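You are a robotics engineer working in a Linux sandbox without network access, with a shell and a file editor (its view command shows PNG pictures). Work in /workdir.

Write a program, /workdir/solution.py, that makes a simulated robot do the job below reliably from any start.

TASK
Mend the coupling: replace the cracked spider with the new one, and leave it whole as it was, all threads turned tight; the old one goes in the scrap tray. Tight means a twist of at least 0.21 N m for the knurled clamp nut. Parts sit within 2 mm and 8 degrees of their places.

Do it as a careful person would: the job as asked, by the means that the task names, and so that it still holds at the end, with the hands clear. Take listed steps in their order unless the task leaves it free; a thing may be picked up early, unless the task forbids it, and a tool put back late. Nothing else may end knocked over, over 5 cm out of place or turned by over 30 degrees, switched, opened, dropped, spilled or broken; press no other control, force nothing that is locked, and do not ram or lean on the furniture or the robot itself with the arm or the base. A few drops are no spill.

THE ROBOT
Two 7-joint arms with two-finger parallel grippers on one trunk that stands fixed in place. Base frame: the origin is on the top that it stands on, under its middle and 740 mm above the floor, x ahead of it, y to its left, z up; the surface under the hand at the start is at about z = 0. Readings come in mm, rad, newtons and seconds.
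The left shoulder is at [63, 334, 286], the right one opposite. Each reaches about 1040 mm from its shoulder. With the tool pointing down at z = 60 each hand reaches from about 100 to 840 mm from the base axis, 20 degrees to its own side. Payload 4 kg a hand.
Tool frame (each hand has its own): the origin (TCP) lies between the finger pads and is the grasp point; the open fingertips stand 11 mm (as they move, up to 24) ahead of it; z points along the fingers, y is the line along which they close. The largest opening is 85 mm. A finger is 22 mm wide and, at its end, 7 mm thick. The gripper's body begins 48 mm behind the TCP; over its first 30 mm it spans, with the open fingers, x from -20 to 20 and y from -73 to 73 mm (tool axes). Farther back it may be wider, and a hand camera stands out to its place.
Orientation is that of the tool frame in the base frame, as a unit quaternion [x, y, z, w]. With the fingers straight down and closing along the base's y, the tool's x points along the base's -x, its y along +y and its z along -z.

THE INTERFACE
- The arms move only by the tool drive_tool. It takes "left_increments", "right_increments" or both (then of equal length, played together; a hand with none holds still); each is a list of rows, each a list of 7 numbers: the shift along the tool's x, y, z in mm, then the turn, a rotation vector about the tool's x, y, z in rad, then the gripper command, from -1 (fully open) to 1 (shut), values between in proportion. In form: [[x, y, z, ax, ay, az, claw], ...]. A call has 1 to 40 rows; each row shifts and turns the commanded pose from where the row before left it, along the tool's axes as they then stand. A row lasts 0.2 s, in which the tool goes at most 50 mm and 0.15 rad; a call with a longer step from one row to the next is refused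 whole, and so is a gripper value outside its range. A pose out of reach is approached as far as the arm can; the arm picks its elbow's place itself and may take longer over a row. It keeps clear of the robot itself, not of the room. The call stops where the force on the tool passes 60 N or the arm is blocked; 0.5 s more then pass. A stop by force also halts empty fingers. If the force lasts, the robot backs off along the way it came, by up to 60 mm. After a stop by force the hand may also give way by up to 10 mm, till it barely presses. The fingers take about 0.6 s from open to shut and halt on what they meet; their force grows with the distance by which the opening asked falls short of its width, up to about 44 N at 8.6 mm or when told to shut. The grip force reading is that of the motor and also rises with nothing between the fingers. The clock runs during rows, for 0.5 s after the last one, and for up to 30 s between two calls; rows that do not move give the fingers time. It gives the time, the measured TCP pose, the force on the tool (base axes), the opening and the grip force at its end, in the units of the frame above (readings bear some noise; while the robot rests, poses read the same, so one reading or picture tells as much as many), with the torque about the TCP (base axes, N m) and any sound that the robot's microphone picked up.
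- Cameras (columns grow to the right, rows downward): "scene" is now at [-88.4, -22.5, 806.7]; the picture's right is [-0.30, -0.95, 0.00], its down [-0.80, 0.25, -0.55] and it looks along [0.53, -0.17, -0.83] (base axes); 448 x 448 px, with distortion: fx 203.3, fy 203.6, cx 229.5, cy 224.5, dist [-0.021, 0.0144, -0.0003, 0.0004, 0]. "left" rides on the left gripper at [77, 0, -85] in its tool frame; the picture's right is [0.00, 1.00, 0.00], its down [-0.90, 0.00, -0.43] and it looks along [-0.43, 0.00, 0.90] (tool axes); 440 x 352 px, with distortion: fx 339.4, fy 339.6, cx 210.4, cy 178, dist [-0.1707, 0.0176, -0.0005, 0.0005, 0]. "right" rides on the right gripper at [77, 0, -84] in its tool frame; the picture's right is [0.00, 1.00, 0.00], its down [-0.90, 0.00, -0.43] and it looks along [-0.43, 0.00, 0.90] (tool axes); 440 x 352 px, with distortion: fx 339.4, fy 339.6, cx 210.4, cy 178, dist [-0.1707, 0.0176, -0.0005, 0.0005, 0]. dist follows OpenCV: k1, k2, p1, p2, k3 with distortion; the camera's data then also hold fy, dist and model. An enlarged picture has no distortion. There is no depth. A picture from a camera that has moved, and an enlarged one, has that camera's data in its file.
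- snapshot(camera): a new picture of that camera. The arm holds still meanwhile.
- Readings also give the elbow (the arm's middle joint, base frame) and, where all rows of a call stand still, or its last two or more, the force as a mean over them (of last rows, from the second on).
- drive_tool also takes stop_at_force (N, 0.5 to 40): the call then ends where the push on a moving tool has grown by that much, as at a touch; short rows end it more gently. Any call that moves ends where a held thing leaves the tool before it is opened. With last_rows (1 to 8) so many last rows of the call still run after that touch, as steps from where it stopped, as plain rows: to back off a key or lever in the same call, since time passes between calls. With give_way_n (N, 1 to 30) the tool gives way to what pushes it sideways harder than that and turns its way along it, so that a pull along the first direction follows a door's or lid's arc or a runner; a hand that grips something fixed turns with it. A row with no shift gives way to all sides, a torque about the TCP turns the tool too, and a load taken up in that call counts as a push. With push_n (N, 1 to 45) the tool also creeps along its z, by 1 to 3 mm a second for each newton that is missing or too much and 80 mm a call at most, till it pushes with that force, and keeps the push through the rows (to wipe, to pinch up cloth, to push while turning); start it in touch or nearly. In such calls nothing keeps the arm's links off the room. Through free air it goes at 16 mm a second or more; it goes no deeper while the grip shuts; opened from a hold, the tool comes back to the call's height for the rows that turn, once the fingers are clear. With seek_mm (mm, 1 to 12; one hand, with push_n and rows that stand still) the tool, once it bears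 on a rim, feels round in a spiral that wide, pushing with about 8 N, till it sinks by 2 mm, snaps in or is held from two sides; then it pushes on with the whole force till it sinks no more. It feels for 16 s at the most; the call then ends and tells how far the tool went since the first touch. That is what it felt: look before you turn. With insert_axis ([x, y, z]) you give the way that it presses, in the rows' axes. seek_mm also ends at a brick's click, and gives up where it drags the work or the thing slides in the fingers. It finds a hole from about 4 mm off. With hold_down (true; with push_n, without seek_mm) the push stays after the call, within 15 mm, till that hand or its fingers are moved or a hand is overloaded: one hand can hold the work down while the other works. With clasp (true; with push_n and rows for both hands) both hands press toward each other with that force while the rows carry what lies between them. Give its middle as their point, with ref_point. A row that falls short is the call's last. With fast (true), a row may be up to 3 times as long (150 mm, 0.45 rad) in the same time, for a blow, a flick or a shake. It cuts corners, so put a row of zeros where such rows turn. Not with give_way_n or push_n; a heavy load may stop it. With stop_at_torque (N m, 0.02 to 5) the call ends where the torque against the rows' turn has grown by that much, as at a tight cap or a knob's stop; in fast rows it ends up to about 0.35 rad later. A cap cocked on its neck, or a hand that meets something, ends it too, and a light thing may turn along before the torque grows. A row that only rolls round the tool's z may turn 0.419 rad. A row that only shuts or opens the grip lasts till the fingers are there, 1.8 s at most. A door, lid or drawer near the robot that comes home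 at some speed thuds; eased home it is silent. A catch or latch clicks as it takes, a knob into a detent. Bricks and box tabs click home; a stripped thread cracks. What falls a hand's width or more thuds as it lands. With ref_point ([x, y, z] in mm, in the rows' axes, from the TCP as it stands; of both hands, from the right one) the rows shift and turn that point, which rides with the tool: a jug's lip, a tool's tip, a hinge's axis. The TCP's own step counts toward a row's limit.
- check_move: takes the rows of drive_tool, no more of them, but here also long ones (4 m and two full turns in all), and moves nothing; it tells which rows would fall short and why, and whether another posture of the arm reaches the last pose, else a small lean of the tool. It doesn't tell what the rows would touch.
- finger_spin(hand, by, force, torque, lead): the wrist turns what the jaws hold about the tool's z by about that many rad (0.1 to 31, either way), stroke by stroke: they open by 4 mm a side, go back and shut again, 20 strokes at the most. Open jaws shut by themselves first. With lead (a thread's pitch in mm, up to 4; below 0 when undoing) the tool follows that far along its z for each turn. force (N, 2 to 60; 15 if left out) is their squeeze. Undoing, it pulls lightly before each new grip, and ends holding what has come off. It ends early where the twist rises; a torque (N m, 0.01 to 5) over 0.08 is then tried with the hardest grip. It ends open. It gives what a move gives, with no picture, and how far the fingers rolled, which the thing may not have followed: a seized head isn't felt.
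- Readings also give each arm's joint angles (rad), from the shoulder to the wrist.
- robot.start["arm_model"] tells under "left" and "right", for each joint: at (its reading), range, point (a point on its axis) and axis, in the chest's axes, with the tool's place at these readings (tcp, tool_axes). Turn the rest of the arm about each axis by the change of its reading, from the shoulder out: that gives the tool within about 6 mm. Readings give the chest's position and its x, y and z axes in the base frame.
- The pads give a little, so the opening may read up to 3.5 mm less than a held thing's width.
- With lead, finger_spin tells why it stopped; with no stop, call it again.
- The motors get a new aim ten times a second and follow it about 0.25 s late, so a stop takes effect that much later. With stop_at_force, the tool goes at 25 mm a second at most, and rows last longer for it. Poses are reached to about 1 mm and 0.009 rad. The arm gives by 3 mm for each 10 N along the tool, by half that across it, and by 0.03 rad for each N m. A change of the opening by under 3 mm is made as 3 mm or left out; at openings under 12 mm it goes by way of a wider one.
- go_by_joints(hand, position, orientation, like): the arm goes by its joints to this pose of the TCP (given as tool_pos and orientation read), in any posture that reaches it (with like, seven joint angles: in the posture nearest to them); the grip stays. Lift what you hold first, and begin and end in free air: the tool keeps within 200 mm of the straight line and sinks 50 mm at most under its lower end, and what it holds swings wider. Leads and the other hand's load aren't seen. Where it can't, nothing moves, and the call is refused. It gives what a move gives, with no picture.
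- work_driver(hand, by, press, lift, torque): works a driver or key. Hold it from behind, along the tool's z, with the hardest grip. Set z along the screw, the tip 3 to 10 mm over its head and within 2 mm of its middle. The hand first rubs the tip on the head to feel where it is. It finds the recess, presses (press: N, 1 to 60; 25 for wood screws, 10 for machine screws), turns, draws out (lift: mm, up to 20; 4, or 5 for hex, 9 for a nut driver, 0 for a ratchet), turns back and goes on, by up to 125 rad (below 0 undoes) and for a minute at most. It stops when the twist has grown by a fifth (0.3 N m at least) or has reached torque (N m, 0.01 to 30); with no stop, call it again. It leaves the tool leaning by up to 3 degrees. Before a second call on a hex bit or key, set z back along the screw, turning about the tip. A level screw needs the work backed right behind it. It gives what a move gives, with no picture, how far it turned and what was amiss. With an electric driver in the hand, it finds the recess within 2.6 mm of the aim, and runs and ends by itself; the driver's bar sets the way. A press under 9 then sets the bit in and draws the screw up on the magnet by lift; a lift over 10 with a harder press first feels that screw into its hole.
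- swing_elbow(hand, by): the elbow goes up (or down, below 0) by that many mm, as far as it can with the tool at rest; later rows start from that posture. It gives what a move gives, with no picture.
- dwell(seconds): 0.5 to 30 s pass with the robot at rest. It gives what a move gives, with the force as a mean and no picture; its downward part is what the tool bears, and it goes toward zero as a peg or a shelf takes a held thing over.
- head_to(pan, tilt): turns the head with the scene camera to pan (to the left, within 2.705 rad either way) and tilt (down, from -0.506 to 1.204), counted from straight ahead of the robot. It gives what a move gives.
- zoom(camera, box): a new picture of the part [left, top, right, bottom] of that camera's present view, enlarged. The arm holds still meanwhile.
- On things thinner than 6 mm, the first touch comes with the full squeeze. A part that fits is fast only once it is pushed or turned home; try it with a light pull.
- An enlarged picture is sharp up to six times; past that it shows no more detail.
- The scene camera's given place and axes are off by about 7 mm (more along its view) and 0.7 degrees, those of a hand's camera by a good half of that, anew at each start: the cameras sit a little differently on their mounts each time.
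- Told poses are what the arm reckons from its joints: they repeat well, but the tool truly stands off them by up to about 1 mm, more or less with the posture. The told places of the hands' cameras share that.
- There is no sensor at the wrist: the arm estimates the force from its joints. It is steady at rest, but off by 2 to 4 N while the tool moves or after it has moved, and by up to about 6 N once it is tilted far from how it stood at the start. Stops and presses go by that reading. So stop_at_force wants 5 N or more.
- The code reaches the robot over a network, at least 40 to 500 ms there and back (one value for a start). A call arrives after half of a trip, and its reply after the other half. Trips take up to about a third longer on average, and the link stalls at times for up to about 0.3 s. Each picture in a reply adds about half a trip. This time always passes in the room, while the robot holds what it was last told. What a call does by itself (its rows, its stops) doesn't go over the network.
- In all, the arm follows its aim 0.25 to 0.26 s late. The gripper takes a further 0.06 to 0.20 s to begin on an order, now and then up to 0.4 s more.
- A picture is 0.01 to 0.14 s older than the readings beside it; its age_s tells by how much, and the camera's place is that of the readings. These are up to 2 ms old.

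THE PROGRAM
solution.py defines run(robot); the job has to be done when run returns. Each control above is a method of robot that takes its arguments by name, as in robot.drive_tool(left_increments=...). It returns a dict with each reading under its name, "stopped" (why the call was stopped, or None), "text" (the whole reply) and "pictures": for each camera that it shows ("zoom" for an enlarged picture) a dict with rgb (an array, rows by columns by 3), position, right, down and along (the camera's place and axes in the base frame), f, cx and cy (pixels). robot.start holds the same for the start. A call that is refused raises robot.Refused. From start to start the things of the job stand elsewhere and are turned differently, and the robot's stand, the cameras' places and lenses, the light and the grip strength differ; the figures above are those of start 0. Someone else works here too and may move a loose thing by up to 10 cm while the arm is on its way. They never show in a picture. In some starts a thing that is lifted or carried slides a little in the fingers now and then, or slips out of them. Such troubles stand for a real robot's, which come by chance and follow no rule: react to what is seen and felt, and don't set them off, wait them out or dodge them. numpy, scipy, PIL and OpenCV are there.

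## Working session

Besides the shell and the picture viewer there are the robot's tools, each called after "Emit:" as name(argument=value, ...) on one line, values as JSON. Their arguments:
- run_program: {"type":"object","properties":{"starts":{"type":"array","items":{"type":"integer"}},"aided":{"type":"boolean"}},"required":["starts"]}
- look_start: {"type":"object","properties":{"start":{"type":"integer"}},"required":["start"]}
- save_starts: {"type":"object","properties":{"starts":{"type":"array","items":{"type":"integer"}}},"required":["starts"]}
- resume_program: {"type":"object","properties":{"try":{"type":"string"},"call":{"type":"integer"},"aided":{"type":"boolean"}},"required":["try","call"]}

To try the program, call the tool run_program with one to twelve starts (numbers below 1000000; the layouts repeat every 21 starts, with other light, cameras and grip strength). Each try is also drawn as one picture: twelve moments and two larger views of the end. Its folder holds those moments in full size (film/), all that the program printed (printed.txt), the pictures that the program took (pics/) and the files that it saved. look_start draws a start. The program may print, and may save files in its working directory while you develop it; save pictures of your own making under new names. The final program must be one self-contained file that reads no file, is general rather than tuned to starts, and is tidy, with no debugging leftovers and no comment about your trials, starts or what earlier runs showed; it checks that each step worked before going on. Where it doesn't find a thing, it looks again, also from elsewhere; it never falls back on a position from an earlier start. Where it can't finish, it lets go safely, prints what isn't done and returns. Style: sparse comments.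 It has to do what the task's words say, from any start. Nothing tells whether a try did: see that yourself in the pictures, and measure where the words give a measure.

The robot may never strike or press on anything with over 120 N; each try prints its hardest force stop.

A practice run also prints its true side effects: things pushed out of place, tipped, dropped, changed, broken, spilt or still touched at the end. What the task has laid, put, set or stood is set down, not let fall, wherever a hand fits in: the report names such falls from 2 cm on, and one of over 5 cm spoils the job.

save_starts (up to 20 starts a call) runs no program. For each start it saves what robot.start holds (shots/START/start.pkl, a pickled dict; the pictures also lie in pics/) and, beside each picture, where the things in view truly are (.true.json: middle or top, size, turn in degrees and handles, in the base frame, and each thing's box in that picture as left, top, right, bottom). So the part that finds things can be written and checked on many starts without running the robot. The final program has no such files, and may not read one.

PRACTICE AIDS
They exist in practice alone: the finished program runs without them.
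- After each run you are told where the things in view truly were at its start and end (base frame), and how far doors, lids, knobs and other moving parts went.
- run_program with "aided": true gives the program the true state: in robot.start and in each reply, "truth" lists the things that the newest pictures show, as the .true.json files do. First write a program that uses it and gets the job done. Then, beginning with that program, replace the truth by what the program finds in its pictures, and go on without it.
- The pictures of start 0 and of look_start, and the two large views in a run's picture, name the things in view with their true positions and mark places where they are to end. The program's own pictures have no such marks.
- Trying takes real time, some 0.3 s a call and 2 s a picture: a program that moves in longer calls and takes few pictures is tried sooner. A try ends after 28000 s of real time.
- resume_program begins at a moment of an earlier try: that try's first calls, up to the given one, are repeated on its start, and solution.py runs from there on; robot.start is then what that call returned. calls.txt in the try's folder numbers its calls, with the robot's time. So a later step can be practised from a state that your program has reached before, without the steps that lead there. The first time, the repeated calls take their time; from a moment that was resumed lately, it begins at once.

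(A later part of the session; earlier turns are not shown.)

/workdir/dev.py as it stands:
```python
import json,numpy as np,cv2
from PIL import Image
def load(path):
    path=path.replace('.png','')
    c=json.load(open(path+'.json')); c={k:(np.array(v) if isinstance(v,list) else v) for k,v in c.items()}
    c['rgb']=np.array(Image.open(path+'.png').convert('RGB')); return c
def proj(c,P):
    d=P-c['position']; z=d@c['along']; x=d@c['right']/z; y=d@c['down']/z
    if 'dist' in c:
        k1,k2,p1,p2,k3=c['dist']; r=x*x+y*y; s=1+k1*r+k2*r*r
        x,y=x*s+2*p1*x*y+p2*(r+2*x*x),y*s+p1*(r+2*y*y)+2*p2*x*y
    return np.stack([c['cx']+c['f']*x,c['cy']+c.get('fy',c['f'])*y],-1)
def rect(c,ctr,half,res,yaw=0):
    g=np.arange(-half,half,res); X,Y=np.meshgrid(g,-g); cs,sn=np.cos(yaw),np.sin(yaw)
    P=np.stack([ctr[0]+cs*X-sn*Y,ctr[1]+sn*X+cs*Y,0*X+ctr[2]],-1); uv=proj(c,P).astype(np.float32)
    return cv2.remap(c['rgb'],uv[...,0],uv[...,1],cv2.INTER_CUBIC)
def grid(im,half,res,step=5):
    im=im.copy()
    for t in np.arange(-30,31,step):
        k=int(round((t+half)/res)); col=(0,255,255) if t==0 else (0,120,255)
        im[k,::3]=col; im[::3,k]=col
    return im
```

Emit:
run_program(starts=[22,24,25,26,28,29,30,32,33,34,35,39], aided=true)

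```text
start 22: the program ran to its end; ended at 545 s after 313 calls; force stops 0; side effects: none; picture: runs/011_start22/film.png
truly, at the start (base frame, mm): coupling stand middle [245.0, -145.0, 52.0], turned -143.0 degrees; new spider middle [268.0, -331.0, 20.0], turned -171.0 degrees; upper coupling hub middle [245.0, -145.0, 74.0], turned -83.0 degrees; knurled clamp nut middle [245.0, -145.0, 100.0], turned -143.0 degrees; cracked spider middle [245.0, -145.0, 62.0], turned -143.0 degrees; scrap top [440.0, -365.0, 4.0], turned -90.0 degrees; coupling leaflet middle [609.0, -343.0, 133.0], turned -91.0 degrees; limiter stand middle [320.0, 60.0, 40.0], turned -90.0 degrees; scrap tray middle [440.0, -365.0, 13.0], turned -90.0 degrees; plate sprocket middle [335.0, 220.0, 27.0], turned -90.0 degrees; pressure plate middle [425.0, 220.0, 27.0], turned -55.0 degrees; limiter leaflet middle [609.0, 185.0, 133.0], turned -90.0 degrees; parts board middle [254.0, -361.0, 10.0], turned -103.0 degrees; friction lining middle [245.0, 220.0, 26.0], turned -90.0 degrees
truly, at the end (base frame, mm): coupling stand middle [245.0, -145.0, 52.0], turned -143.0 degrees; new spider middle [245.0, -145.0, 62.0], turned -142.0 degrees; upper coupling hub middle [245.0, -145.0, 74.0], turned -82.0 degrees; knurled clamp nut middle [245.0, -145.0, 100.0], turned -109.0 degrees; cracked spider middle [441.0, -364.0, 12.0], turned -180.0 degrees; scrap top [440.0, -365.0, 4.0], turned -90.0 degrees; scrap tray middle [440.0, -365.0, 13.0], turned -90.0 degrees; friction lining middle [335.0, 310.0, 26.0], turned -90.0 degrees; knurled adjusting nut middle [425.0, 310.0, 20.0], turned -90.0 degrees; coupling leaflet middle [609.0, -343.0, 133.0], turned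 -91.0 degrees; wooden mallet middle [530.0, 485.0, 30.0], turned -2.0 degrees; parts board middle [254.0, -361.0, 10.0], turned -103.0 degrees; bronze centre bush middle [245.0, 310.0, 27.0], turned -90.0 degrees; parts board middle [335.0, 265.0, 14.0], turned -90.0 degrees; pressure plate middle [425.0, 220.0, 27.0], turned -55.0 degrees; plate sprocket middle [335.0, 220.0, 27.0], turned -90.0 degrees
Trouble: the hub slipped out of the fingers.
The coupling is mended.
calls 313 clock 545.4

start 24: the program ran to its end; ended at 609 s after 334 calls; force stops 0; side effects: none; picture: runs/011_start24/film.png
truly, at the start (base frame, mm): coupling stand middle [249.0, -148.0, 52.0], turned -47.0 degrees; new spider middle [189.0, -309.0, 20.0], turned -45.0 degrees; upper coupling hub middle [249.0, -148.0, 74.0], turned 13.0 degrees; knurled clamp nut middle [249.0, -148.0, 100.0], turned -47.0 degrees; scrap top [440.0, -365.0, 4.0], turned -90.0 degrees; limiter leaflet middle [609.0, 185.0, 133.0], turned -90.0 degrees; scrap tray middle [440.0, -365.0, 13.0], turned -90.0 degrees; coupling leaflet middle [609.0, -285.0, 133.0], turned -90.0 degrees; parts board middle [273.0, -364.0, 10.0], turned -79.0 degrees; limiter stand middle [320.0, 60.0, 40.0], turned -90.0 degrees; pressure plate middle [425.0, 220.0, 27.0], turned -55.0 degrees; plate sprocket middle [335.0, 220.0, 27.0], turned -90.0 degrees
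truly, at the end (base frame, mm): coupling stand middle [249.0, -148.0, 52.0], turned -47.0 degrees; new spider middle [249.0, -148.0, 62.0], turned 13.0 degrees; upper coupling hub middle [249.0, -148.0, 74.0], turned 14.0 degrees; knurled clamp nut middle [249.0, -148.0, 100.0], turned 55.0 degrees; cracked spider middle [445.0, -364.0, 12.0], turned -120.0 degrees; scrap top [440.0, -365.0, 4.0], turned -90.0 degrees; scrap tray middle [440.0, -365.0, 13.0], turned -90.0 degrees; friction lining middle [335.0, 310.0, 26.0], turned -90.0 degrees; knurled adjusting nut middle [425.0, 310.0, 20.0], turned -90.0 degrees; parts board middle [273.0, -364.0, 10.0], turned -79.0 degrees; wooden mallet middle [530.0, 485.0, 30.0], turned -2.0 degrees; bronze centre bush middle [245.0, 310.0, 27.0], turned -90.0 degrees; coupling leaflet middle [609.0, -285.0, 133.0], turned -90.0 degrees; parts board middle [335.0, 265.0, 14.0], turned -90.0 degrees; pressure plate middle [425.0, 220.0, 27.0], turned -55.0 degrees; plate sprocket middle [335.0, 220.0, 27.0], turned -90.0 degrees
Trouble: drive_tool was refused: row 1 steps farther than a row can; nothing moved.
Trouble: the right arm did not get where it should.
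The coupling is mended.
calls 333 clock 608.8

start 25: the program ran to its end; ended at 616 s after 325 calls; force stops 0; side effects: none; picture: runs/011_start25/film.png
truly, at the start (base frame, mm): coupling stand middle [371.0, -155.0, 52.0], turned -115.0 degrees; new spider middle [209.0, -443.0, 20.0], turned -88.0 degrees; upper coupling hub middle [371.0, -155.0, 74.0], turned -55.0 degrees; knurled clamp nut middle [371.0, -155.0, 100.0], turned -115.0 degrees; scrap top [440.0, -365.0, 4.0], turned -90.0 degrees; limiter leaflet middle [609.0, 185.0, 133.0], turned -90.0 degrees; coupling leaflet middle [612.0, -288.0, 133.0], turned -89.0 degrees; limiter stand middle [320.0, 60.0, 40.0], turned -90.0 degrees; pressure plate middle [425.0, 220.0, 27.0], turned -55.0 degrees; parts board middle [259.0, -412.0, 10.0], turned -77.0 degrees; scrap tray middle [440.0, -365.0, 13.0], turned -90.0 degrees; plate sprocket middle [335.0, 220.0, 27.0], turned -90.0 degrees
truly, at the end (base frame, mm): coupling stand middle [371.0, -155.0, 52.0], turned -115.0 degrees; new spider middle [372.0, -154.0, 62.0], turned 6.0 degrees; upper coupling hub middle [371.0, -154.0, 74.0], turned -54.0 degrees; knurled clamp nut middle [371.0, -155.0, 100.0], turned 4.0 degrees; cracked spider middle [443.0, -367.0, 12.0], turned 180.0 degrees; scrap top [440.0, -365.0, 4.0], turned -90.0 degrees; parts board middle [259.0, -412.0, 10.0], turned -77.0 degrees; scrap tray middle [440.0, -365.0, 13.0], turned -90.0 degrees; friction lining middle [335.0, 310.0, 26.0], turned -90.0 degrees; knurled adjusting nut middle [425.0, 310.0, 20.0], turned -90.0 degrees; wooden mallet middle [530.0, 485.0, 30.0], turned -2.0 degrees; bronze centre bush middle [245.0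, 310.0, 27.0], turned -90.0 degrees; coupling leaflet middle [612.0, -288.0, 133.0], turned -89.0 degrees; parts board middle [335.0, 265.0, 14.0], turned -90.0 degrees; pressure plate middle [425.0, 220.0, 27.0], turned -55.0 degrees; plate sprocket middle [335.0, 220.0, 27.0], turned -90.0 degrees
The coupling is mended.
calls 325 clock 616.1

start 26: the program ran to its end; ended at 548 s after 323 calls; force stops 0; side effects: none; picture: runs/011_start26/film.png
truly, at the start (base frame, mm): coupling stand middle [351.0, -157.0, 52.0], turned -152.0 degrees; new spider middle [169.0, -347.0, 20.0], turned -109.0 degrees; upper coupling hub middle [351.0, -157.0, 74.0], turned -92.0 degrees; knurled clamp nut middle [351.0, -157.0, 100.0], turned -152.0 degrees; scrap top [440.0, -365.0, 4.0], turned -90.0 degrees; coupling leaflet middle [609.0, -285.0, 133.0], turned -90.0 degrees; limiter leaflet middle [609.0, 185.0, 133.0], turned -90.0 degrees; scrap tray middle [440.0, -365.0, 13.0], turned -90.0 degrees; limiter stand middle [320.0, 60.0, 40.0], turned -90.0 degrees; pressure plate middle [425.0, 220.0, 27.0], turned -55.0 degrees; parts board middle [247.0, -403.0, 10.0], turned -91.0 degrees; plate sprocket middle [335.0, 220.0, 27.0], turned -90.0 degrees
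truly, at the end (base frame, mm): coupling stand middle [351.0, -157.0, 52.0], turned -152.0 degrees; new spider middle [351.0, -157.0, 62.0], turned -92.0 degrees; upper coupling hub middle [351.0, -157.0, 74.0], turned -91.0 degrees; knurled clamp nut middle [351.0, -157.0, 100.0], turned -29.0 degrees; cracked spider middle [446.0, -363.0, 12.0], turned -180.0 degrees; scrap top [440.0, -365.0, 4.0], turned -90.0 degrees; scrap tray middle [440.0, -365.0, 13.0], turned -90.0 degrees; friction lining middle [335.0, 310.0, 26.0], turned -90.0 degrees; parts board middle [247.0, -403.0, 10.0], turned -91.0 degrees; knurled adjusting nut middle [425.0, 310.0, 20.0], turned -90.0 degrees; wooden mallet middle [530.0, 485.0, 30.0], turned -2.0 degrees; lid middle [650.0, 710.0, 153.0], turned -78.0 degrees; bronze centre bush middle [245.0, 310.0, 27.0], turned -90.0 degrees; coupling leaflet middle [609.0, -285.0, 133.0], turned -90.0 degrees; parts board middle [335.0, 265.0, 14.0], turned -90.0 degrees; pressure plate middle [425.0, 220.0, 27.0], turned -55.0 degrees
Trouble: the fingers missed the hub.
The coupling is mended.
calls 323 clock 547.6

start 28: the program ran to its end; ended at 599 s after 327 calls; force stops 0; side effects: none; picture: runs/011_start28/film.png
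truly, at the start (base frame, mm): coupling stand middle [359.0, -157.0, 52.0], turned -38.0 degrees; new spider middle [233.0, -407.0, 20.0], turned 52.0 degrees; upper coupling hub middle [359.0, -157.0, 74.0], turned 22.0 degrees; knurled clamp nut middle [359.0, -157.0, 100.0], turned -38.0 degrees; cracked spider middle [359.0, -157.0, 62.0], turned -38.0 degrees; scrap top [440.0, -365.0, 4.0], turned -90.0 degrees; scrap tray middle [440.0, -365.0, 13.0], turned -90.0 degrees; limiter leaflet middle [609.0, 185.0, 133.0], turned -90.0 degrees; parts board middle [250.0, -407.0, 10.0], turned -59.0 degrees; limiter stand middle [320.0, 60.0, 40.0], turned -90.0 degrees; coupling leaflet middle [609.0, -285.0, 133.0], turned -90.0 degrees; pressure plate middle [425.0, 220.0, 27.0], turned -55.0 degrees
truly, at the end (base frame, mm): coupling stand middle [359.0, -157.0, 52.0], turned -38.0 degrees; new spider middle [359.0, -157.0, 62.0], turned 141.0 degrees; upper coupling hub middle [359.0, -157.0, 74.0], turned 19.0 degrees; knurled clamp nut middle [359.0, -157.0, 100.0], turned 8.0 degrees; cracked spider middle [461.0, -364.0, 12.0], turned -75.0 degrees; scrap top [443.0, -366.0, 4.0], turned -90.0 degrees; scrap tray middle [443.0, -366.0, 13.0], turned -90.0 degrees; parts board middle [250.0, -407.0, 10.0], turned -59.0 degrees; friction lining middle [335.0, 310.0, 26.0], turned -90.0 degrees; knurled adjusting nut middle [425.0, 310.0, 20.0], turned -90.0 degrees; wooden mallet middle [530.0, 485.0, 30.0], turned -2.0 degrees; lid middle [650.0, 710.0, 153.0], turned -78.0 degrees; bronze centre bush middle [245.0, 310.0, 27.0], turned -90.0 degrees; coupling leaflet middle [609.0, -285.0, 133.0], turned -90.0 degrees; parts board middle [335.0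, 265.0, 14.0], turned -90.0 degrees; pressure plate middle [425.0, 220.0, 27.0], turned -55.0 degrees
The coupling is mended.
calls 327 clock 599.0

start 29: the program ran to its end; ended at 502 s after 285 calls; force stops 0; side effects: none; picture: runs/011_start29/film.png
truly, at the start (base frame, mm): coupling stand middle [191.0, 16.0, 52.0], turned -133.0 degrees; new spider middle [345.0, 45.0, 8.0], turned 12.0 degrees; upper coupling hub middle [191.0, 16.0, 74.0], turned -73.0 degrees; knurled clamp nut middle [191.0, 16.0, 100.0], turned -133.0 degrees; cracked spider middle [191.0, 16.0, 62.0], turned -133.0 degrees; scrap top [390.0, -215.0, 4.0], turned -90.0 degrees; coupling leaflet middle [559.0, -135.0, 133.0], turned -90.0 degrees; scrap tray middle [390.0, -215.0, 13.0], turned -90.0 degrees; limiter stand middle [270.0, 210.0, 40.0], turned -90.0 degrees; limiter leaflet middle [559.0, 335.0, 133.0], turned -90.0 degrees; parts board middle [225.0, -215.0, 10.0], turned -90.0 degrees; pressure plate middle [375.0, 370.0, 27.0], turned -55.0 degrees; plate sprocket middle [285.0, 370.0, 27.0], turned -90.0 degrees; friction lining middle [195.0, 370.0, 26.0], turned -90.0 degrees
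truly, at the end (base frame, mm): coupling stand middle [191.0, 16.0, 52.0], turned -133.0 degrees; new spider middle [192.0, 17.0, 62.0], turned 47.0 degrees; upper coupling hub middle [191.0, 17.0, 74.0], turned -72.0 degrees; knurled clamp nut middle [191.0, 16.0, 100.0], turned -78.0 degrees; cracked spider middle [391.0, -215.0, 12.0], turned 180.0 degrees; scrap top [390.0, -215.0, 4.0], turned -90.0 degrees; knurled adjusting nut middle [375.0, 460.0, 20.0], turned -90.0 degrees; friction lining middle [285.0, 460.0, 26.0], turned -90.0 degrees; pressure plate middle [375.0, 370.0, 27.0], turned -55.0 degrees; plate sprocket middle [285.0, 370.0, 27.0], turned -90.0 degrees; limiter leaflet middle [559.0, 335.0, 133.0], turned -90.0 degrees; parts board middle [285.0, 415.0, 14.0], turned -90.0 degrees; wooden mallet middle [480.0, 635.0, 30.0], turned -2.0 degrees; friction lining middle [195.0, 370.0, 26.0], turned -90.0 degrees; scrap tray middle [390.0, -215.0, 13.0], turned -90.0 degrees; limiter stand middle [270.0, 210.0, 40.0], turned -90.0 degrees
The coupling is mended.
calls 285 clock 502.4

start 30: the program ran to its end; ended at 612 s after 275 calls; force stops 0; side effects: none; picture: runs/011_start30/film.png
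truly, at the start (base frame, mm): coupling stand middle [160.0, -54.0, 52.0], turned -87.0 degrees; new spider middle [404.0, -6.0, 8.0], turned 47.0 degrees; upper coupling hub middle [160.0, -54.0, 74.0], turned -27.0 degrees; knurled clamp nut middle [160.0, -54.0, 100.0], turned -87.0 degrees; scrap top [440.0, -265.0, 4.0], turned -90.0 degrees; limiter leaflet middle [609.0, 285.0, 133.0], turned -90.0 degrees; scrap tray middle [440.0, -265.0, 13.0], turned -90.0 degrees; coupling leaflet middle [610.0, -206.0, 133.0], turned -89.0 degrees; parts board middle [275.0, -265.0, 10.0], turned -90.0 degrees; limiter stand middle [320.0, 160.0, 40.0], turned -90.0 degrees; pressure plate middle [425.0, 320.0, 27.0], turned -55.0 degrees; plate sprocket middle [335.0, 320.0, 27.0], turned -90.0 degrees
truly, at the end (base frame, mm): coupling stand middle [160.0, -54.0, 52.0], turned -87.0 degrees; new spider middle [160.0, -54.0, 62.0], turned 93.0 degrees; upper coupling hub middle [160.0, -54.0, 74.0], turned -27.0 degrees; knurled clamp nut middle [160.0, -54.0, 100.0], turned 120.0 degrees; cracked spider middle [443.0, -265.0, 12.0], turned 180.0 degrees; scrap top [440.0, -265.0, 4.0], turned -90.0 degrees; friction lining middle [335.0, 410.0, 26.0], turned -90.0 degrees; knurled adjusting nut middle [425.0, 410.0, 20.0], turned -90.0 degrees; bronze centre bush middle [245.0, 410.0, 27.0], turned -90.0 degrees; parts board middle [335.0, 365.0, 14.0], turned -90.0 degrees; pressure plate middle [425.0, 320.0, 27.0], turned -55.0 degrees; plate sprocket middle [335.0, 320.0, 27.0], turned -90.0 degrees; friction lining middle [245.0, 320.0, 26.0], turned -90.0 degrees; wooden mallet middle [530.0, 585.0, 30.0], turned -2.0 degrees; limiter leaflet middle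 [609.0, 285.0, 133.0], turned -90.0 degrees; scrap tray middle [440.0, -265.0, 13.0], turned -90.0 degrees
Trouble: the nut slipped out of the fingers.
Trouble: the hub slipped out of the fingers.
The coupling is mended.
calls 275 clock 612.2

start 32: the program ran to its end; ended at 580 s after 276 calls; force stops 0; side effects: none; picture: runs/011_start32/film.png
truly, at the start (base frame, mm): coupling stand middle [156.0, 92.0, 52.0], turned -80.0 degrees; new spider middle [213.0, -157.0, 20.0], turned 113.0 degrees; upper coupling hub middle [156.0, 92.0, 74.0], turned -20.0 degrees; knurled clamp nut middle [156.0, 92.0, 100.0], turned -80.0 degrees; scrap top [352.0, 111.0, 4.0], turned 62.0 degrees; limiter leaflet middle [559.0, 435.0, 133.0], turned -90.0 degrees; coupling leaflet middle [559.0, -14.0, 133.0], turned -90.0 degrees; pressure plate middle [375.0, 470.0, 27.0], turned -55.0 degrees; limiter stand middle [270.0, 310.0, 40.0], turned -90.0 degrees; scrap tray middle [352.0, 111.0, 13.0], turned 62.0 degrees; parts board middle [230.0, -130.0, 10.0], turned -115.0 degrees; plate sprocket middle [285.0, 470.0, 27.0], turned -90.0 degrees; knurled adjusting nut middle [375.0, 560.0, 20.0], turned -90.0 degrees; parts board middle [285.0, 515.0, 14.0], turned -90.0 degrees
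truly, at the end (base frame, mm): coupling stand middle [156.0, 92.0, 52.0], turned -80.0 degrees; new spider middle [156.0, 92.0, 62.0], turned 101.0 degrees; upper coupling hub middle [156.0, 91.0, 74.0], turned -19.0 degrees; knurled clamp nut middle [156.0, 92.0, 100.0], turned 41.0 degrees; cracked spider middle [354.0, 113.0, 12.0], turned -150.0 degrees; scrap top [352.0, 111.0, 4.0], turned 62.0 degrees; pressure plate middle [375.0, 470.0, 27.0], turned -55.0 degrees; limiter leaflet middle [559.0, 435.0, 133.0], turned -90.0 degrees; knurled adjusting nut middle [375.0, 560.0, 20.0], turned -90.0 degrees; plate sprocket middle [285.0, 470.0, 27.0], turned -90.0 degrees; friction lining middle [285.0, 560.0, 26.0], turned -90.0 degrees; parts board middle [285.0, 515.0, 14.0], turned -90.0 degrees; limiter stand middle [270.0, 310.0, 40.0], turned -90.0 degrees; wooden mallet middle [480.0, 735.0, 30.0], turned -2.0 degrees
The coupling is mended.
calls 276 clock 579.5

start 33: the program ran to its end; ended at 41 s after 30 calls; force stops 0; side effects: none; picture: runs/011_start33/film.png
truly, at the start (base frame, mm): coupling stand middle [369.0, -156.0, 52.0], turned -34.0 degrees; new spider middle [218.0, -372.0, 20.0], turned 144.0 degrees; upper coupling hub middle [369.0, -156.0, 74.0], turned 26.0 degrees; knurled clamp nut middle [369.0, -156.0, 100.0], turned -34.0 degrees; cracked spider middle [369.0, -156.0, 62.0], turned -34.0 degrees; scrap top [440.0, -365.0, 4.0], turned -90.0 degrees; limiter leaflet middle [609.0, 185.0, 133.0], turned -90.0 degrees; scrap tray middle [440.0, -365.0, 13.0], turned -90.0 degrees; coupling leaflet middle [609.0, -285.0, 133.0], turned -90.0 degrees; parts board middle [215.0, -355.0, 10.0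], turned -89.0 degrees; limiter stand middle [320.0, 60.0, 40.0], turned -90.0 degrees; pressure plate middle [425.0, 220.0, 27.0], turned -55.0 degrees; plate sprocket middle [335.0, 220.0, 27.0], turned -90.0 degrees; knurled adjusting nut middle [425.0, 310.0, 20.0], turned -90.0 degrees
truly, at the end (base frame, mm): coupling stand middle [369.0, -156.0, 52.0], turned -34.0 degrees; new spider middle [218.0, -372.0, 20.0], turned 144.0 degrees; upper coupling hub middle [369.0, -156.0, 74.0], turned 26.0 degrees; knurled clamp nut middle [369.0, -156.0, 100.0], turned -34.0 degrees; cracked spider middle [369.0, -156.0, 62.0], turned -34.0 degrees; scrap top [440.0, -365.0, 4.0], turned -90.0 degrees; limiter stand middle [320.0, 60.0, 40.0], turned -90.0 degrees; coupling leaflet middle [609.0, -285.0, 133.0], turned -90.0 degrees; friction lining middle [335.0, 310.0, 26.0], turned -90.0 degrees; knurled adjusting nut middle [425.0, 310.0, 20.0], turned -90.0 degrees; wooden mallet middle [530.0, 485.0, 30.0], turned -2.0 degrees; scrap tray middle [440.0, -365.0, 13.0], turned -90.0 degrees; bronze centre bush middle [245.0, 310.0, 27.0], turned -90.0 degrees; parts board middle [215.0, -355.0, 10.0], turned -89.0 degrees; parts board middle [335.0, 265.0, 14.0], turned -90.0 degrees; pressure plate middle [425.0, 220.0, 27.0], turned -55.0 degrees
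Trouble: the right arm did not get where it should.
Trouble: the right arm did not get where it should.
Trouble: the right arm did not get where it should.
Trouble: the right arm did not get where it should.
Trouble: the right arm did not get where it should.
Trouble: the right arm did not get where it should.
Not done: find the coupling; take off the nut; take off the hub; put the cracked spider in the scrap tray; fit the new spider; fit the hub; tighten the nut.
Trouble: the right arm did not get where it should.
Trouble: the right arm did not get where it should.
Trouble: the right arm did not get where it should.
Trouble: the right arm did not get where it should.
Trouble: the right arm did not get where it should.
Trouble: the right arm did not get where it should.
The hands could not be taken away.
calls 30 clock 41.2

start 34: the program ran to its end; ended at 468 s after 260 calls; force stops 0; side effects: none; picture: runs/011_start34/film.png
truly, at the start (base frame, mm): coupling stand middle [404.0, -124.0, 52.0], turned -97.0 degrees; new spider middle [330.0, -321.0, 20.0], turned 135.0 degrees; upper coupling hub middle [404.0, -124.0, 74.0], turned -37.0 degrees; knurled clamp nut middle [404.0, -124.0, 100.0], turned -97.0 degrees; cracked spider middle [404.0, -124.0, 62.0], turned -97.0 degrees; scrap top [440.0, -365.0, 4.0], turned -90.0 degrees; coupling leaflet middle [610.0, -289.0, 133.0], turned -90.0 degrees; limiter stand middle [320.0, 60.0, 40.0], turned -90.0 degrees; scrap tray middle [440.0, -365.0, 13.0], turned -90.0 degrees; limiter leaflet middle [609.0, 185.0, 133.0], turned -90.0 degrees; pressure plate middle [425.0, 220.0, 27.0], turned -55.0 degrees; plate sprocket middle [335.0, 220.0, 27.0], turned -90.0 degrees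; parts board middle [246.0, -352.0, 10.0], turned -117.0 degrees; friction lining middle [245.0, 220.0, 26.0], turned -90.0 degrees; parts board middle [335.0, 265.0, 14.0], turned -90.0 degrees
truly, at the end (base frame, mm): coupling stand middle [404.0, -124.0, 52.0], turned -97.0 degrees; new spider middle [404.0, -124.0, 62.0], turned 142.0 degrees; upper coupling hub middle [404.0, -124.0, 74.0], turned -38.0 degrees; knurled clamp nut middle [404.0, -124.0, 100.0], turned 22.0 degrees; cracked spider middle [441.0, -364.0, 12.0], turned 180.0 degrees; scrap top [440.0, -365.0, 4.0], turned -90.0 degrees; scrap tray middle [440.0, -365.0, 13.0], turned -90.0 degrees; friction lining middle [335.0, 310.0, 26.0], turned -90.0 degrees; knurled adjusting nut middle [425.0, 310.0, 20.0], turned -90.0 degrees; wooden mallet middle [530.0, 485.0, 30.0], turned -2.0 degrees; lid middle [650.0, 710.0, 153.0], turned -78.0 degrees; parts board middle [246.0, -352.0, 10.0], turned -117.0 degrees; bronze centre bush middle [245.0, 310.0, 27.0], turned -90.0 degrees; coupling leaflet middle [610.0, -289.0, 133.0], turned -90.0 degrees; parts board middle [335.0, 265.0, 14.0], turned -90.0 degrees; pressure plate middle [425.0, 220.0, 27.0], turned -55.0 degrees
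The coupling is mended.
calls 260 clock 468.4

start 35: the program ran to its end; ended at 537 s after 237 calls; force stops 0; side effects: none; picture: runs/011_start35/film.png
truly, at the start (base frame, mm): coupling stand middle [125.0, -142.0, 52.0], turned -149.0 degrees; new spider middle [354.0, -155.0, 8.0], turned -122.0 degrees; upper coupling hub middle [125.0, -142.0, 74.0], turned -89.0 degrees; knurled clamp nut middle [125.0, -142.0, 100.0], turned -149.0 degrees; scrap top [390.0, -365.0, 4.0], turned -90.0 degrees; limiter leaflet middle [559.0, 185.0, 133.0], turned -90.0 degrees; coupling leaflet middle [564.0, -277.0, 133.0], turned -90.0 degrees; scrap tray middle [390.0, -365.0, 13.0], turned -90.0 degrees; pressure plate middle [375.0, 220.0, 27.0], turned -55.0 degrees; parts board middle [225.0, -365.0, 10.0], turned -90.0 degrees; limiter stand middle [270.0, 60.0, 40.0], turned -90.0 degrees
truly, at the end (base frame, mm): coupling stand middle [125.0, -142.0, 52.0], turned -149.0 degrees; new spider middle [126.0, -143.0, 62.0], turned -148.0 degrees; upper coupling hub middle [125.0, -143.0, 75.0], turned -88.0 degrees; knurled clamp nut middle [140.0, -213.0, 17.0], turned -168.0 degrees; cracked spider middle [395.0, -363.0, 12.0], turned -180.0 degrees; scrap top [390.0, -365.0, 4.0], turned -90.0 degrees; parts board middle [225.0, -365.0, 10.0], turned -90.0 degrees; scrap tray middle [390.0, -365.0, 13.0], turned -90.0 degrees; coupling leaflet middle [564.0, -277.0, 133.0], turned -90.0 degrees; limiter stand middle [270.0, 60.0, 40.0], turned -90.0 degrees
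Trouble: the nut slipped out of the fingers.
Trouble: the left arm did not get where it should.
Trouble: the left arm did not get where it should.
Trouble: the left arm did not get where it should.
Trouble: the left arm did not get where it should.
Trouble: the left arm did not get where it should.
Not done: tighten the nut.
Trouble: the left arm did not get where it should.
Trouble: the left arm did not get where it should.
Trouble: the left arm did not get where it should.
Trouble: the left arm did not get where it should.
Trouble: the left arm did not get where it should.
Trouble: the left arm did not get where it should.
The hands could not be taken away.
calls 237 clock 537.3

start 39: the program ran to its end; ended at 639 s after 277 calls; force stops 0; side effects: none; picture: runs/011_start39/film.png
truly, at the start (base frame, mm): coupling stand middle [186.0, 110.0, 52.0], turned -102.0 degrees; new spider middle [236.0, -134.0, 17.0], turned 79.0 degrees; upper coupling hub middle [186.0, 110.0, 74.0], turned -42.0 degrees; knurled clamp nut middle [186.0, 110.0, 100.0], turned -102.0 degrees; scrap top [335.0, 107.0, 4.0], turned 90.0 degrees; limiter leaflet middle [559.0, 435.0, 133.0], turned -90.0 degrees; coupling leaflet middle [543.0, -80.0, 133.0], turned -93.0 degrees; pressure plate middle [375.0, 470.0, 27.0], turned -55.0 degrees; limiter stand middle [270.0, 310.0, 40.0], turned -90.0 degrees; parts board middle [322.0, -162.0, 10.0], turned -98.0 degrees; plate sprocket middle [285.0, 470.0, 27.0], turned -90.0 degrees; scrap tray middle [335.0, 107.0, 13.0], turned 90.0 degrees; knurled adjusting nut middle [375.0, 560.0, 20.0], turned -90.0 degrees; parts board middle [285.0, 515.0, 14.0], turned -90.0 degrees; friction lining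 middle [285.0, 560.0, 26.0], turned -90.0 degrees
truly, at the end (base frame, mm): coupling stand middle [186.0, 110.0, 52.0], turned -102.0 degrees; new spider middle [185.0, 111.0, 62.0], turned -162.0 degrees; upper coupling hub middle [186.0, 110.0, 74.0], turned -42.0 degrees; knurled clamp nut middle [186.0, 110.0, 100.0], turned -56.0 degrees; cracked spider middle [338.0, 109.0, 12.0], turned 180.0 degrees; scrap top [335.0, 107.0, 4.0], turned 90.0 degrees; pressure plate middle [375.0, 470.0, 27.0], turned -55.0 degrees; limiter leaflet middle [559.0, 435.0, 133.0], turned -90.0 degrees; knurled adjusting nut middle [375.0, 560.0, 20.0], turned -90.0 degrees; plate sprocket middle [285.0, 470.0, 27.0], turned -90.0 degrees; friction lining middle [285.0, 560.0, 26.0], turned -90.0 degrees; parts board middle [285.0, 515.0, 14.0], turned -90.0 degrees; limiter stand middle [270.0, 310.0, 40.0], turned -90.0 degrees; wooden mallet middle [480.0, 735.0, 30.0], turned -2.0 degrees
The coupling is mended.
calls 277 clock 638.5
```

```bash
cd /workdir && python3 - <<'E'
import gzip,pickle,numpy as np
np.set_printoptions(precision=2,suppress=True,linewidth=200)
def show(run,lo,hi,full=()):
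    log=pickle.load(gzip.open(f'/workdir/runs/{run}/rec.pkl.gz'))
    print('==',run)
    for n in range(lo,min(hi,len(log))):
        name,k,r=log[n]
        if name!='drive_tool': print(n,name); continue
        key=[x for x in k if 'incre' in x][0]; h=key.split('_')[0]; a=np.array(k[key])
        print(n,h,len(a),np.array(r[h+'_tool_pos']),np.array(r[h+'_joint angles']),(r['stopped'] or '')[:200])
        if n in full: print(r['text'])
show('011_start33',0,20,(12,))
E
```

```text
== 011_start33
0 start
1 left 27 [382.4 504.6 330.3] [-0.54  0.14 -0.04  1.63  0.    1.37  2.52] 
2 snapshot
3 right 16 [ 367.6 -193.4  259.7] [ 2.55 -0.92  1.22  1.91  0.84  1.62  2.97] 
4 snapshot
5 right 10 [ 371.1 -144.   149.1] [ 2.76 -1.06  1.47  2.04  1.06  1.43  2.88] 
6 zoom
7 right 17 [ 369.3 -144.1  165.2] [ 2.95 -1.49  0.99  2.02  1.21  2.05  3.06] 
8 right 20 [ 367.  -143.2  192.3] [ 2.96 -1.43  0.96  1.98  1.16  2.06  3.06] 
9 right 19 [ 365.3 -142.9  209.9] [ 2.95 -1.38  0.95  1.96  1.13  2.05  3.06] 
10 right 19 [ 364.1 -142.8  223.8] [ 2.95 -1.35  0.93  1.94  1.1   2.06  3.06] 
11 right 19 [ 361.5 -142.7  237.2] [ 2.96 -1.32  0.92  1.92  1.08  2.06  3.05] 
12 right 18 [ 360.7 -142.8  244.3] [ 2.95 -1.29  0.93  1.91  1.06  2.05  3.06] 
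clock: 22.1
left_tool_pos: [382.6, 504.5, 330.2]
left_orientation: [-0.533, 0.846, -0.002, 0.0]
left_force: [-0.5, -1.4, 0.9]
left_ft_torque: [0.28, -0.04, 0.07]
left_width: 85.1
left_finger_force: 0.1
left_joint angles: [-0.536, 0.141, -0.038, 1.63, 0.002, 1.37, 2.515]
left_elbow: [107.9, 364.9, 702.1]
right_tool_pos: [360.7, -142.8, 244.3]
right_orientation: [0.796, -0.605, 0.008, -0.004]
right_force: [0.5, -0.2, -0.7]
right_ft_torque: [0.0, -0.03, 0.05]
right_width: 85.1
right_finger_force: 0.1
right_joint angles: [2.946, -1.293, 0.927, 1.906, 1.061, 2.051, 3.06]
right_elbow: [457.0, -400.1, 406.1]
right hand out of reach, approached as far as the arm can: row 1 (row 1: joint 6, 7 at its end (1 is at the shoulder); short by 7.0 mm and 0.0 rad)
right joints allow a turn about the tool's z of: [6.283, 0.0]
chest position: [-0.1, 0.1, 285.7]
chest axes: [[1.0, 0.0, 0.0], [0.0, 1.0, 0.0], [0.0, 0.0, 1.0]]
head pan, tilt: [-0.396, 0.831]
13 right 2 [ 360.6 -142.7  244.2] [ 2.95 -1.29  0.93  1.91  1.06  2.05  3.06] 
14 left 2 [382.6 504.5 330.2] [-0.54  0.14 -0.04  1.63  0.    1.37  2.52] 
15 right 18 [ 358.1 -142.   258. ] [ 2.94 -1.27  0.91  1.89  1.04  2.05  3.06] 
16 right 2 [ 358.1 -142.   258. ] [ 2.94 -1.27  0.91  1.89  1.04  2.05  3.06] 
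17 left 2 [382.6 504.5 330.2] [-0.54  0.14 -0.04  1.63  0.    1.37  2.52] 
18 right 18 [ 356.4 -141.2  269.5] [ 2.95 -1.24  0.9   1.86  1.02  2.06  3.06] 
19 right 2 [ 356.4 -141.3  269.4] [ 2.95 -1.24  0.9   1.86  1.02  2.06  3.06] 
```

```bash
cd /workdir && python3 - <<'E'
import gzip,pickle,numpy as np,glob
np.set_printoptions(precision=2,suppress=True,linewidth=200)
from dev import load
for s in range(20):
    d=pickle.load(open(f'shots/{s}/start.pkl','rb'))
    print(s,np.array(d['right_joint angles']),np.array(d['right_tool_pos']),np.array(d['left_joint angles']),np.array(d['left_tool_pos']))
for r in sorted(glob.glob('runs/011*')):
    d=pickle.load(gzip.open(r+'/rec.pkl.gz'))[0][2]
    print(r[9:],np.array(d['right_joint angles']),np.array(d['right_tool_pos']),np.array(d['left_joint angles']),np.array(d['left_tool_pos']))
print(d['arm_model'])
E
```

```text
0 [-0.14  0.36  0.56  1.41 -0.19  1.43 -2.44] [ 450.8 -552.1  324. ] [ 0.61  0.55 -0.21  0.92  0.11  1.69  2.37] [460.  -12.8 375.5]
1 [ 0.29  0.19  0.85  1.63 -0.14  1.39 -2.56] [ 403.6 -476.7  330.8] [ 0.75  0.58  0.04  0.79 -0.03  1.78  2.43] [458.5 -29.6 394.1]
2 [-0.33  0.07  0.29  1.58 -0.02  1.5  -2.52] [ 345.7 -523.6  373.2] [ 0.78  0.66 -0.06  0.76  0.04  1.72  2.32] [452.7 -80.1 357.8]
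3 [-0.27  0.36  0.53  1.35 -0.18  1.48 -2.35] [ 428.9 -594.   338.6] [ 0.76  0.59  0.05  0.76 -0.03  1.79  2.42] [458.  -36.6 394. ]
4 [ 0.04  0.35  0.7   1.51 -0.23  1.36 -2.46] [ 449.5 -519.4  304.9] [ 0.64  0.59 -0.23  0.78  0.13  1.78  2.34] [458.7 -30.7 393.9]
5 [ 0.14  0.17  0.71  1.47 -0.11  1.54 -2.58] [ 406.1 -488.7  380.8] [ 0.81  0.59  0.13  0.85 -0.07  1.7   2.43] [457.4 -48.1 365.2]
6 [ 0.43  0.23  1.03  1.52 -0.2   1.5  -2.54] [ 419.1 -467.7  362.4] [ 0.73  0.66 -0.17  0.95  0.1   1.54  2.27] [452.8 -80.9 302.4]
7 [ 0.43  0.26  0.99  1.54 -0.21  1.46 -2.57] [ 431.  -455.4  346.2] [ 0.7   0.82  0.07  0.63 -0.05  1.69  2.48] [539.8 -63.  300.8]
8 [-0.85  0.64 -1.55  1.59  0.64  1.55  2.42] [ 446.5 -310.3  313.9] [-0.22  0.35 -0.89  1.54  0.28  1.38  2.45] [428.9 165.3 315.8]
9 [ 0.51  0.28  1.15  1.46 -0.25  1.57 -2.52] [ 429.7 -456.4  375.7] [ 0.51  0.72 -0.24  0.86  0.15  1.57  2.46] [543.   -5.1 295.4]
10 [-0.07  0.36 -0.74  1.53  0.25  1.35  2.45] [ 435.5 -147.3  304.1] [ 0.    0.22 -0.46  1.61  0.1   1.33  2.67] [419.1 190.2 312.7]
11 [ 0.25  0.44 -0.49  1.41  0.21  1.34  2.4 ] [453.6 -79.8 286.3] [-0.65  0.6  -1.33  1.56  0.59  1.44  2.43] [471.4 268.9 289.7]
12 [ 0.44  0.25  1.02  1.41 -0.21  1.6  -2.58] [ 433.1 -453.7  389.6] [ 0.72  0.66 -0.19  0.83  0.12  1.67  2.28] [453.4 -77.7 341.9]
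13 [-0.27  0.02  0.22  1.61 -0.01  1.51 -2.64] [ 348.8 -482.4  376.7] [ 0.81  0.6   0.14  0.75 -0.08  1.79  2.44] [457.9 -42.5 391.5]
14 [-0.26  0.38  0.47  1.49 -0.17  1.31 -2.4 ] [ 438.1 -578.4  284.5] [ 0.57  0.77 -0.2   0.77  0.14  1.61  2.43] [542.2 -33.6 292.6]
15 [ 0.32  0.29  0.87  1.62 -0.23  1.33 -2.56] [ 438.4 -460.   303.3] [ 0.78  0.55  0.12  0.92 -0.07  1.67  2.46] [459.5 -24.5 366.2]
16 [ 0.26  0.3   0.87  1.54 -0.23  1.4  -2.52] [ 442.9 -480.   323.4] [ 0.67  0.52 -0.04  0.97  0.02  1.65  2.43] [459.8  -4.5 366.9]
17 [-0.17  0.17  0.5   1.49 -0.08  1.51 -2.47] [ 379.7 -539.4  371.4] [ 0.78  0.56  0.1   0.91 -0.06  1.67  2.44] [459.  -33.7 361.5]
18 [ 0.37  0.18 -0.34  1.53  0.06  1.45  2.44] [ 362.2 -102.5  352.3] [ 0.4  -0.04 -0.07  1.67 -0.    1.51  2.67] [321.6 194.1 378.3]
19 [-0.24  0.28  0.47  1.52 -0.13  1.37 -2.42] [ 408.9 -564.5  315.7] [ 0.81  0.66  0.07  0.64 -0.05  1.85  2.38] [455.  -68.6 393.8]
start22 [ 0.12  0.43  0.86  1.32 -0.32  1.54 -2.44] [ 482.9 -513.7  344.3] [ 1.07  0.48  0.29  1.16 -0.13  1.52  2.33] [369.1 -73.5 331.6]
start24 [ 0.38  0.22  0.98  1.62 -0.18  1.4  -2.52] [ 407.9 -476.4  332.4] [ 0.56  0.76 -0.19  0.73  0.13  1.66  2.44] [543.  -26.2 310.8]
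start25 [-0.19  0.12  0.46  1.51 -0.05  1.52 -2.49] [ 363.8 -531.8  379.8] [ 0.69  0.8   0.06  0.66 -0.05  1.69  2.49] [540.8 -50.6 306.3]
start26 [ 0.01  0.35  0.69  1.42 -0.22  1.45 -2.47] [ 458.2 -523.4  329.3] [ 0.69  0.8   0.07  0.69 -0.04  1.65  2.49] [540.2 -54.9 293.5]
start28 [ 0.05  0.06  0.47  1.54 -0.03  1.55 -2.73] [ 377.3 -454.5  390.3] [ 0.79  0.58  0.13  0.8  -0.07  1.77  2.45] [459.1 -31.8 389.2]
start29 [-0.49  0.52 -1.14  1.42  0.47  1.5   2.51] [ 485.6 -244.2  324.3] [ 0.22  0.14 -0.46  1.54  0.07  1.47  2.46] [356.8 120.  364.1]
start30 [ 0.84  0.44  1.54  1.75 -0.45  1.4  -2.36] [ 415.3 -413.6  297.1] [ 0.34  0.65 -0.38  1.05  0.23  1.48  2.47] [541.4  49.8 285.2]
start32 [ 0.26  0.15 -0.42  1.49  0.06  1.51  2.46] [ 358.2 -116.8  375.5] [-0.54  0.4  -0.98  1.49  0.33  1.43  2.68] [468.6 275.  323. ]
start33 [ 1.83 -0.76  1.17  1.82  0.69  1.66  2.42] [ 374.5 -393.   314.7] [ 0.51  0.77 -0.34  0.81  0.23  1.59  2.4 ] [542.7 -24.2 290.4]
start34 [ 0.06  0.38  0.73  1.44 -0.25  1.42 -2.48] [ 468.  -514.3  315.1] [ 0.78  0.66 -0.06  1.05  0.04  1.43  2.31] [452.5 -83.1 264.6]
start35 [ 0.43  0.24  1.    1.51 -0.21  1.5  -2.57] [ 427.8 -458.5  359.9] [ 0.5   0.74 -0.33  0.73  0.22  1.7   2.43] [543.   -9.9 326.9]
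start39 [ 0.44  0.23 -0.31  1.55  0.07  1.37  2.39] [367.6 -80.  325. ] [-0.92  0.67 -1.61  1.65  0.67  1.53  2.41] [436.2 324.9 302.4]
{'left': {'at': [-0.91543, 0.66741, -1.60919, 1.65073, 0.66776, 1.53065, 2.40611], 'range': [[-3.05433, 3.05433], [-2.19911, 2.19911], [-3.05433, 3.05433], [0.03491, 2.53073], [-3.05433, 3.05433], [-2.04204, 2.04204], [-3.05433, 3.05433]], 'point': [[60.0, 330.0, -128.3], [55.7, 333.3, 0.0], [130.0, 440.4, 165.3], [206.2, 539.8, 334.5], [357.4, 396.4, 330.3], [435.8, 325.3, 326.1], [435.9, 325.0, 158.7]], 'axis': [[0.0, 0.0, -1.0], [-0.7929, 0.6094, 0.0], [0.3772, 0.4907, 0.7854], [0.5087, 0.5989, -0.6185], [0.7413, -0.67, -0.039], [0.6705, 0.7419, 0.0003], [0.0011, -0.0006, -1.0]], 'slides': [False, False, False, False, False, False, False], 'tcp': [436.1, 325.0, 16.6], 'tool_axes': [[-1.0, -0.0005, -0.0011], [-0.0005, 1.0, -0.0006], [0.0011, -0.0006, -1.0]]}, 'right': {'at': [0.43668, 0.22864, -0.30945, 1.55264, 0.07051, 1.37043, 2.38883], 'range': [[-3.05433, 3.05433], [-2.19911, 2.19911], [-3.05433, 3.05433], [0.03491, 2.53073], [-3.05433, 3.05433], [-2.04204, 2.04204], [-3.05433, 3.05433]], 'point': [[60.0, -330.0, -128.3], [62.3, -334.9, 0.0], [108.2, -320.5, 204.9], [147.1, -295.6, 410.3], [292.0, -151.3, 369.4], [367.6, -80.2, 348.4], [367.6, -79.9, 180.9]], 'axis': [[0.0, 0.0, 1.0], [-0.423, 0.9061, 0.0], [-0.2054, -0.0959, -0.974], [-0.6716, 0.7377, 0.069], [-0.7155, -0.67, 0.1982], [-0.6835, 0.7299, 0.0], [-0.0005, -0.0005, 1.0]], 'slides': [False, False, False, False, False, False, False], 'tcp': [367.7, -79.9, 38.9], 'tool_axes': [[-1.0, 0.0002, -0.0005], [0.0002, 1.0, 0.0005], [0.0005, 0.0005, -1.0]]}}
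```

```bash
cd /workdir && cat > /tmp/show.py <<'E'
import gzip,pickle,numpy as np,sys
np.set_printoptions(precision=2,suppress=True,linewidth=200)
def show(run,lo,hi,full=()):
    log=pickle.load(gzip.open(f'/workdir/runs/{run}/rec.pkl.gz'))
    print('==',run)
    for n in range(lo,min(hi,len(log))):
        name,k,r=log[n]
        if name!='drive_tool': print(n,name); continue
        key=[x for x in k if 'incre' in x][0]; h=key.split('_')[0]; a=np.array(k[key])
        ex=[l for l in r['text'].split('\n') if not l.startswith(('clock','left_','right_','chest','head','stopped','left joints allow','right joints allow'))]
        print(n,h,len(a),np.array(r[h+'_tool_pos']),np.array(r[h+'_joint angles']),r[h+'_width'],(r['stopped'] or '')[:60],str(ex)[:260] if ex else '')
        if n in full: print(r['text'])
if __name__=='__main__': show(sys.argv[1],int(sys.argv[2]),int(sys.argv[3]))
E
python3 /tmp/show.py 011_start35 195 216; python3 replay.py 011_start35 195 216 | grep -v 'rated nut' | cut -c1-170
```

```text
== 011_start35
195 left 2 [ 254.4 -204.    49. ] [ 1.55  0.94  0.64  1.39 -0.61  1.01 -1.05] 49.3  
196 left 7 [ 253.3 -203.7   26. ] [ 1.55  0.98  0.62  1.4  -0.62  0.96 -1.04] 49.3  
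197 left 1 [ 254.2 -204.4   26.3] [ 1.55  0.98  0.62  1.4  -0.62  0.96 -1.04] 30.9  
198 left 3 [ 254.2 -203.7   57.1] [ 1.55  0.93  0.64  1.39 -0.59  1.02 -1.06] 30.9  
199 left 5 [ 253.6 -203.7  165.1] [ 1.58  0.8   0.7   1.28 -0.51  1.25 -1.13] 0.0 stopped in row 5 (left hand): the held thing left the tool;  ['heard: thud']
200 left 1 [ 253.7 -203.8  164.8] [ 1.58  0.8   0.7   1.27 -0.51  1.25 -1.13] 45.2  
201 left 38 [382.3 504.7 331.4] [ 0.54  0.29  1.36  1.66 -0.28  1.43 -1.12] 45.2  
202 right 18 [ 281.3 -181.7  260. ] [ 1.29 -0.07  0.67  2.08  0.05  1.12  0.04] 84.7  
203 snapshot
204 right 13 [ 137.3 -209.3  150.1] [ 1.43  0.13  0.47  2.42 -0.04  0.91  0.18] 84.7  
205 zoom
206 right 27 [ 382.  -504.9  330. ] [ 0.51  0.25  1.28  1.67 -0.24  1.41  0.39] 84.7  
207 left 1 [382.4 504.7 331.4] [ 0.54  0.29  1.36  1.66 -0.28  1.43 -1.13] 49.3  
208 left 40 [ 214.1 -191.4  330.8] [ 1.45  0.64  0.49  0.93 -0.35  1.7  -0.59] 49.3  ['left hand out of reach, approached as far as the arm can: row 32 (row 32: the arm would meet the other arm; short by 4.0 mm and 0.017 rad)']
209 left 4 [ 215.1 -190.8  222.1] [ 1.49  0.69  0.49  1.21 -0.38  1.39 -0.51] 49.3  
210 left 12 [ 131.2 -225.3   81.1] [ 0.9   1.19 -1.22  1.28  0.98  1.36 -1.32] 49.3  
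211 zoom
212 left 17 [ 130.9 -223.7  164.8] [ 0.91  1.1  -1.28  1.17  0.9   1.52 -1.24] 49.3  ['left hand out of reach, approached as far as the arm can: row 6 (row 6: the arm would meet the other arm; short by 5.0 mm and 0.122 rad)']
213 left 15 [ 130.9 -223.8  164.8] [ 0.91  1.1  -1.28  1.17  0.9   1.52 -1.24] 49.3  ['left hand out of reach, approached as far as the arm can: row 3 (row 3: the arm would meet the other arm; short by 2.0 mm and 0.052 rad)']
214 left 15 [ 131.  -223.9  166. ] [ 0.91  1.1  -1.28  1.17  0.89  1.53 -1.24] 49.3  ['left hand out of reach, approached as far as the arm can: row 3 (row 3: the arm would meet the other arm; short by 2.0 mm and 0.052 rad)']
215 left 15 [ 130.9 -223.9  165.9] [ 0.91  1.1  -1.28  1.17  0.89  1.53 -1.24] 49.3  ['left hand out of reach, approached as far as the arm can: row 3 (row 3: the arm would meet the other arm; short by 2.0 mm and 0.052 rad)']
197   453 lift left
199   456     l n5 d[   0.1    0.1 -108.2] r0.00 -> [ 253.6 -203.7  165.1] F[-2.4  1.3 -1.7] T0.0 w0.0 stopped in row 5 (left hand): the held thing left the tool; the com
199   456 !!! TROUBLE in lift: the nut slipped out of the fingers
Trouble: the nut slipped out of the fingers.
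199   456 recover _
200   458 screw_on 
200   458 find nut
203     0   locate nut -> ([ 136.5 -209.6    0. ] y0.0 t0.0, 0.53) TRUE [140.0, -213.0, 17.0] y-168.0 t130
205     0   refine nut -> ([ 129.  -224.5  -25.3] y-10.7 t6.2, 0.52) TRUE [140.0, -213.0, 17.0] y-168.0 t130
205     0 start_thread left
205     0 fetch nut left
205     0 pick nut left
205     0   best_grasp -> (left, [ 131.6 -225.7   26.1] y139.3 t6.2)
209   492 !!! TROUBLE in pick: the left arm did not get where it should
Trouble: the left arm did not get where it should.
209   492 recover _
209   492 screw_on 
209   492 start_thread left
209   492 fetch nut left
209   492 pick nut left
209   492   best_grasp -> (left, [ 131.6 -225.7   26.1] y139.3 t6.2)
211     0   refine nut -> ([ 108.8 -182.3  -57.8] y46.6 t21.4, 0.71) TRUE [140.0, -213.0, 17.0] y-168.0 t130
211     0   best_grasp -> (left, [ 117.  -191.4   31.1] y89.9 t30.0)
212   505 !!! TROUBLE in pick: the left arm did not get where it should
Trouble: the left arm did not get where it should.
212   505 recover _
212   505 screw_on 
212   505 start_thread left
212   505 fetch nut left
212   505 pick nut left
212   505   best_grasp -> (left, [ 117.  -191.4   31.1] y89.9 t30.0)
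213   506 !!! TROUBLE in pick: the left arm did not get where it should
Trouble: the left arm did not get where it should.
213   506 recover _
213   506 screw_on 
213   506 start_thread left
213   506 fetch nut left
213   506 pick nut left
213   506   best_grasp -> (left, [ 117.  -191.4   31.1] y89.9 t30.0)
214   508 !!! TROUBLE in pick: the left arm did not get where it should
Trouble: the left arm did not get where it should.
214   508 recover _
214   508 screw_on 
214   508 start_thread left
214   508 fetch nut left
214   508 pick nut left
214   508   best_grasp -> (left, [ 117.  -191.4   31.1] y89.9 t30.0)
215   509 !!! TROUBLE in pick: the left arm did not get where it should
Trouble: the left arm did not get where it should.
Not done: tighten the nut.
215   509 let_go 
end
```

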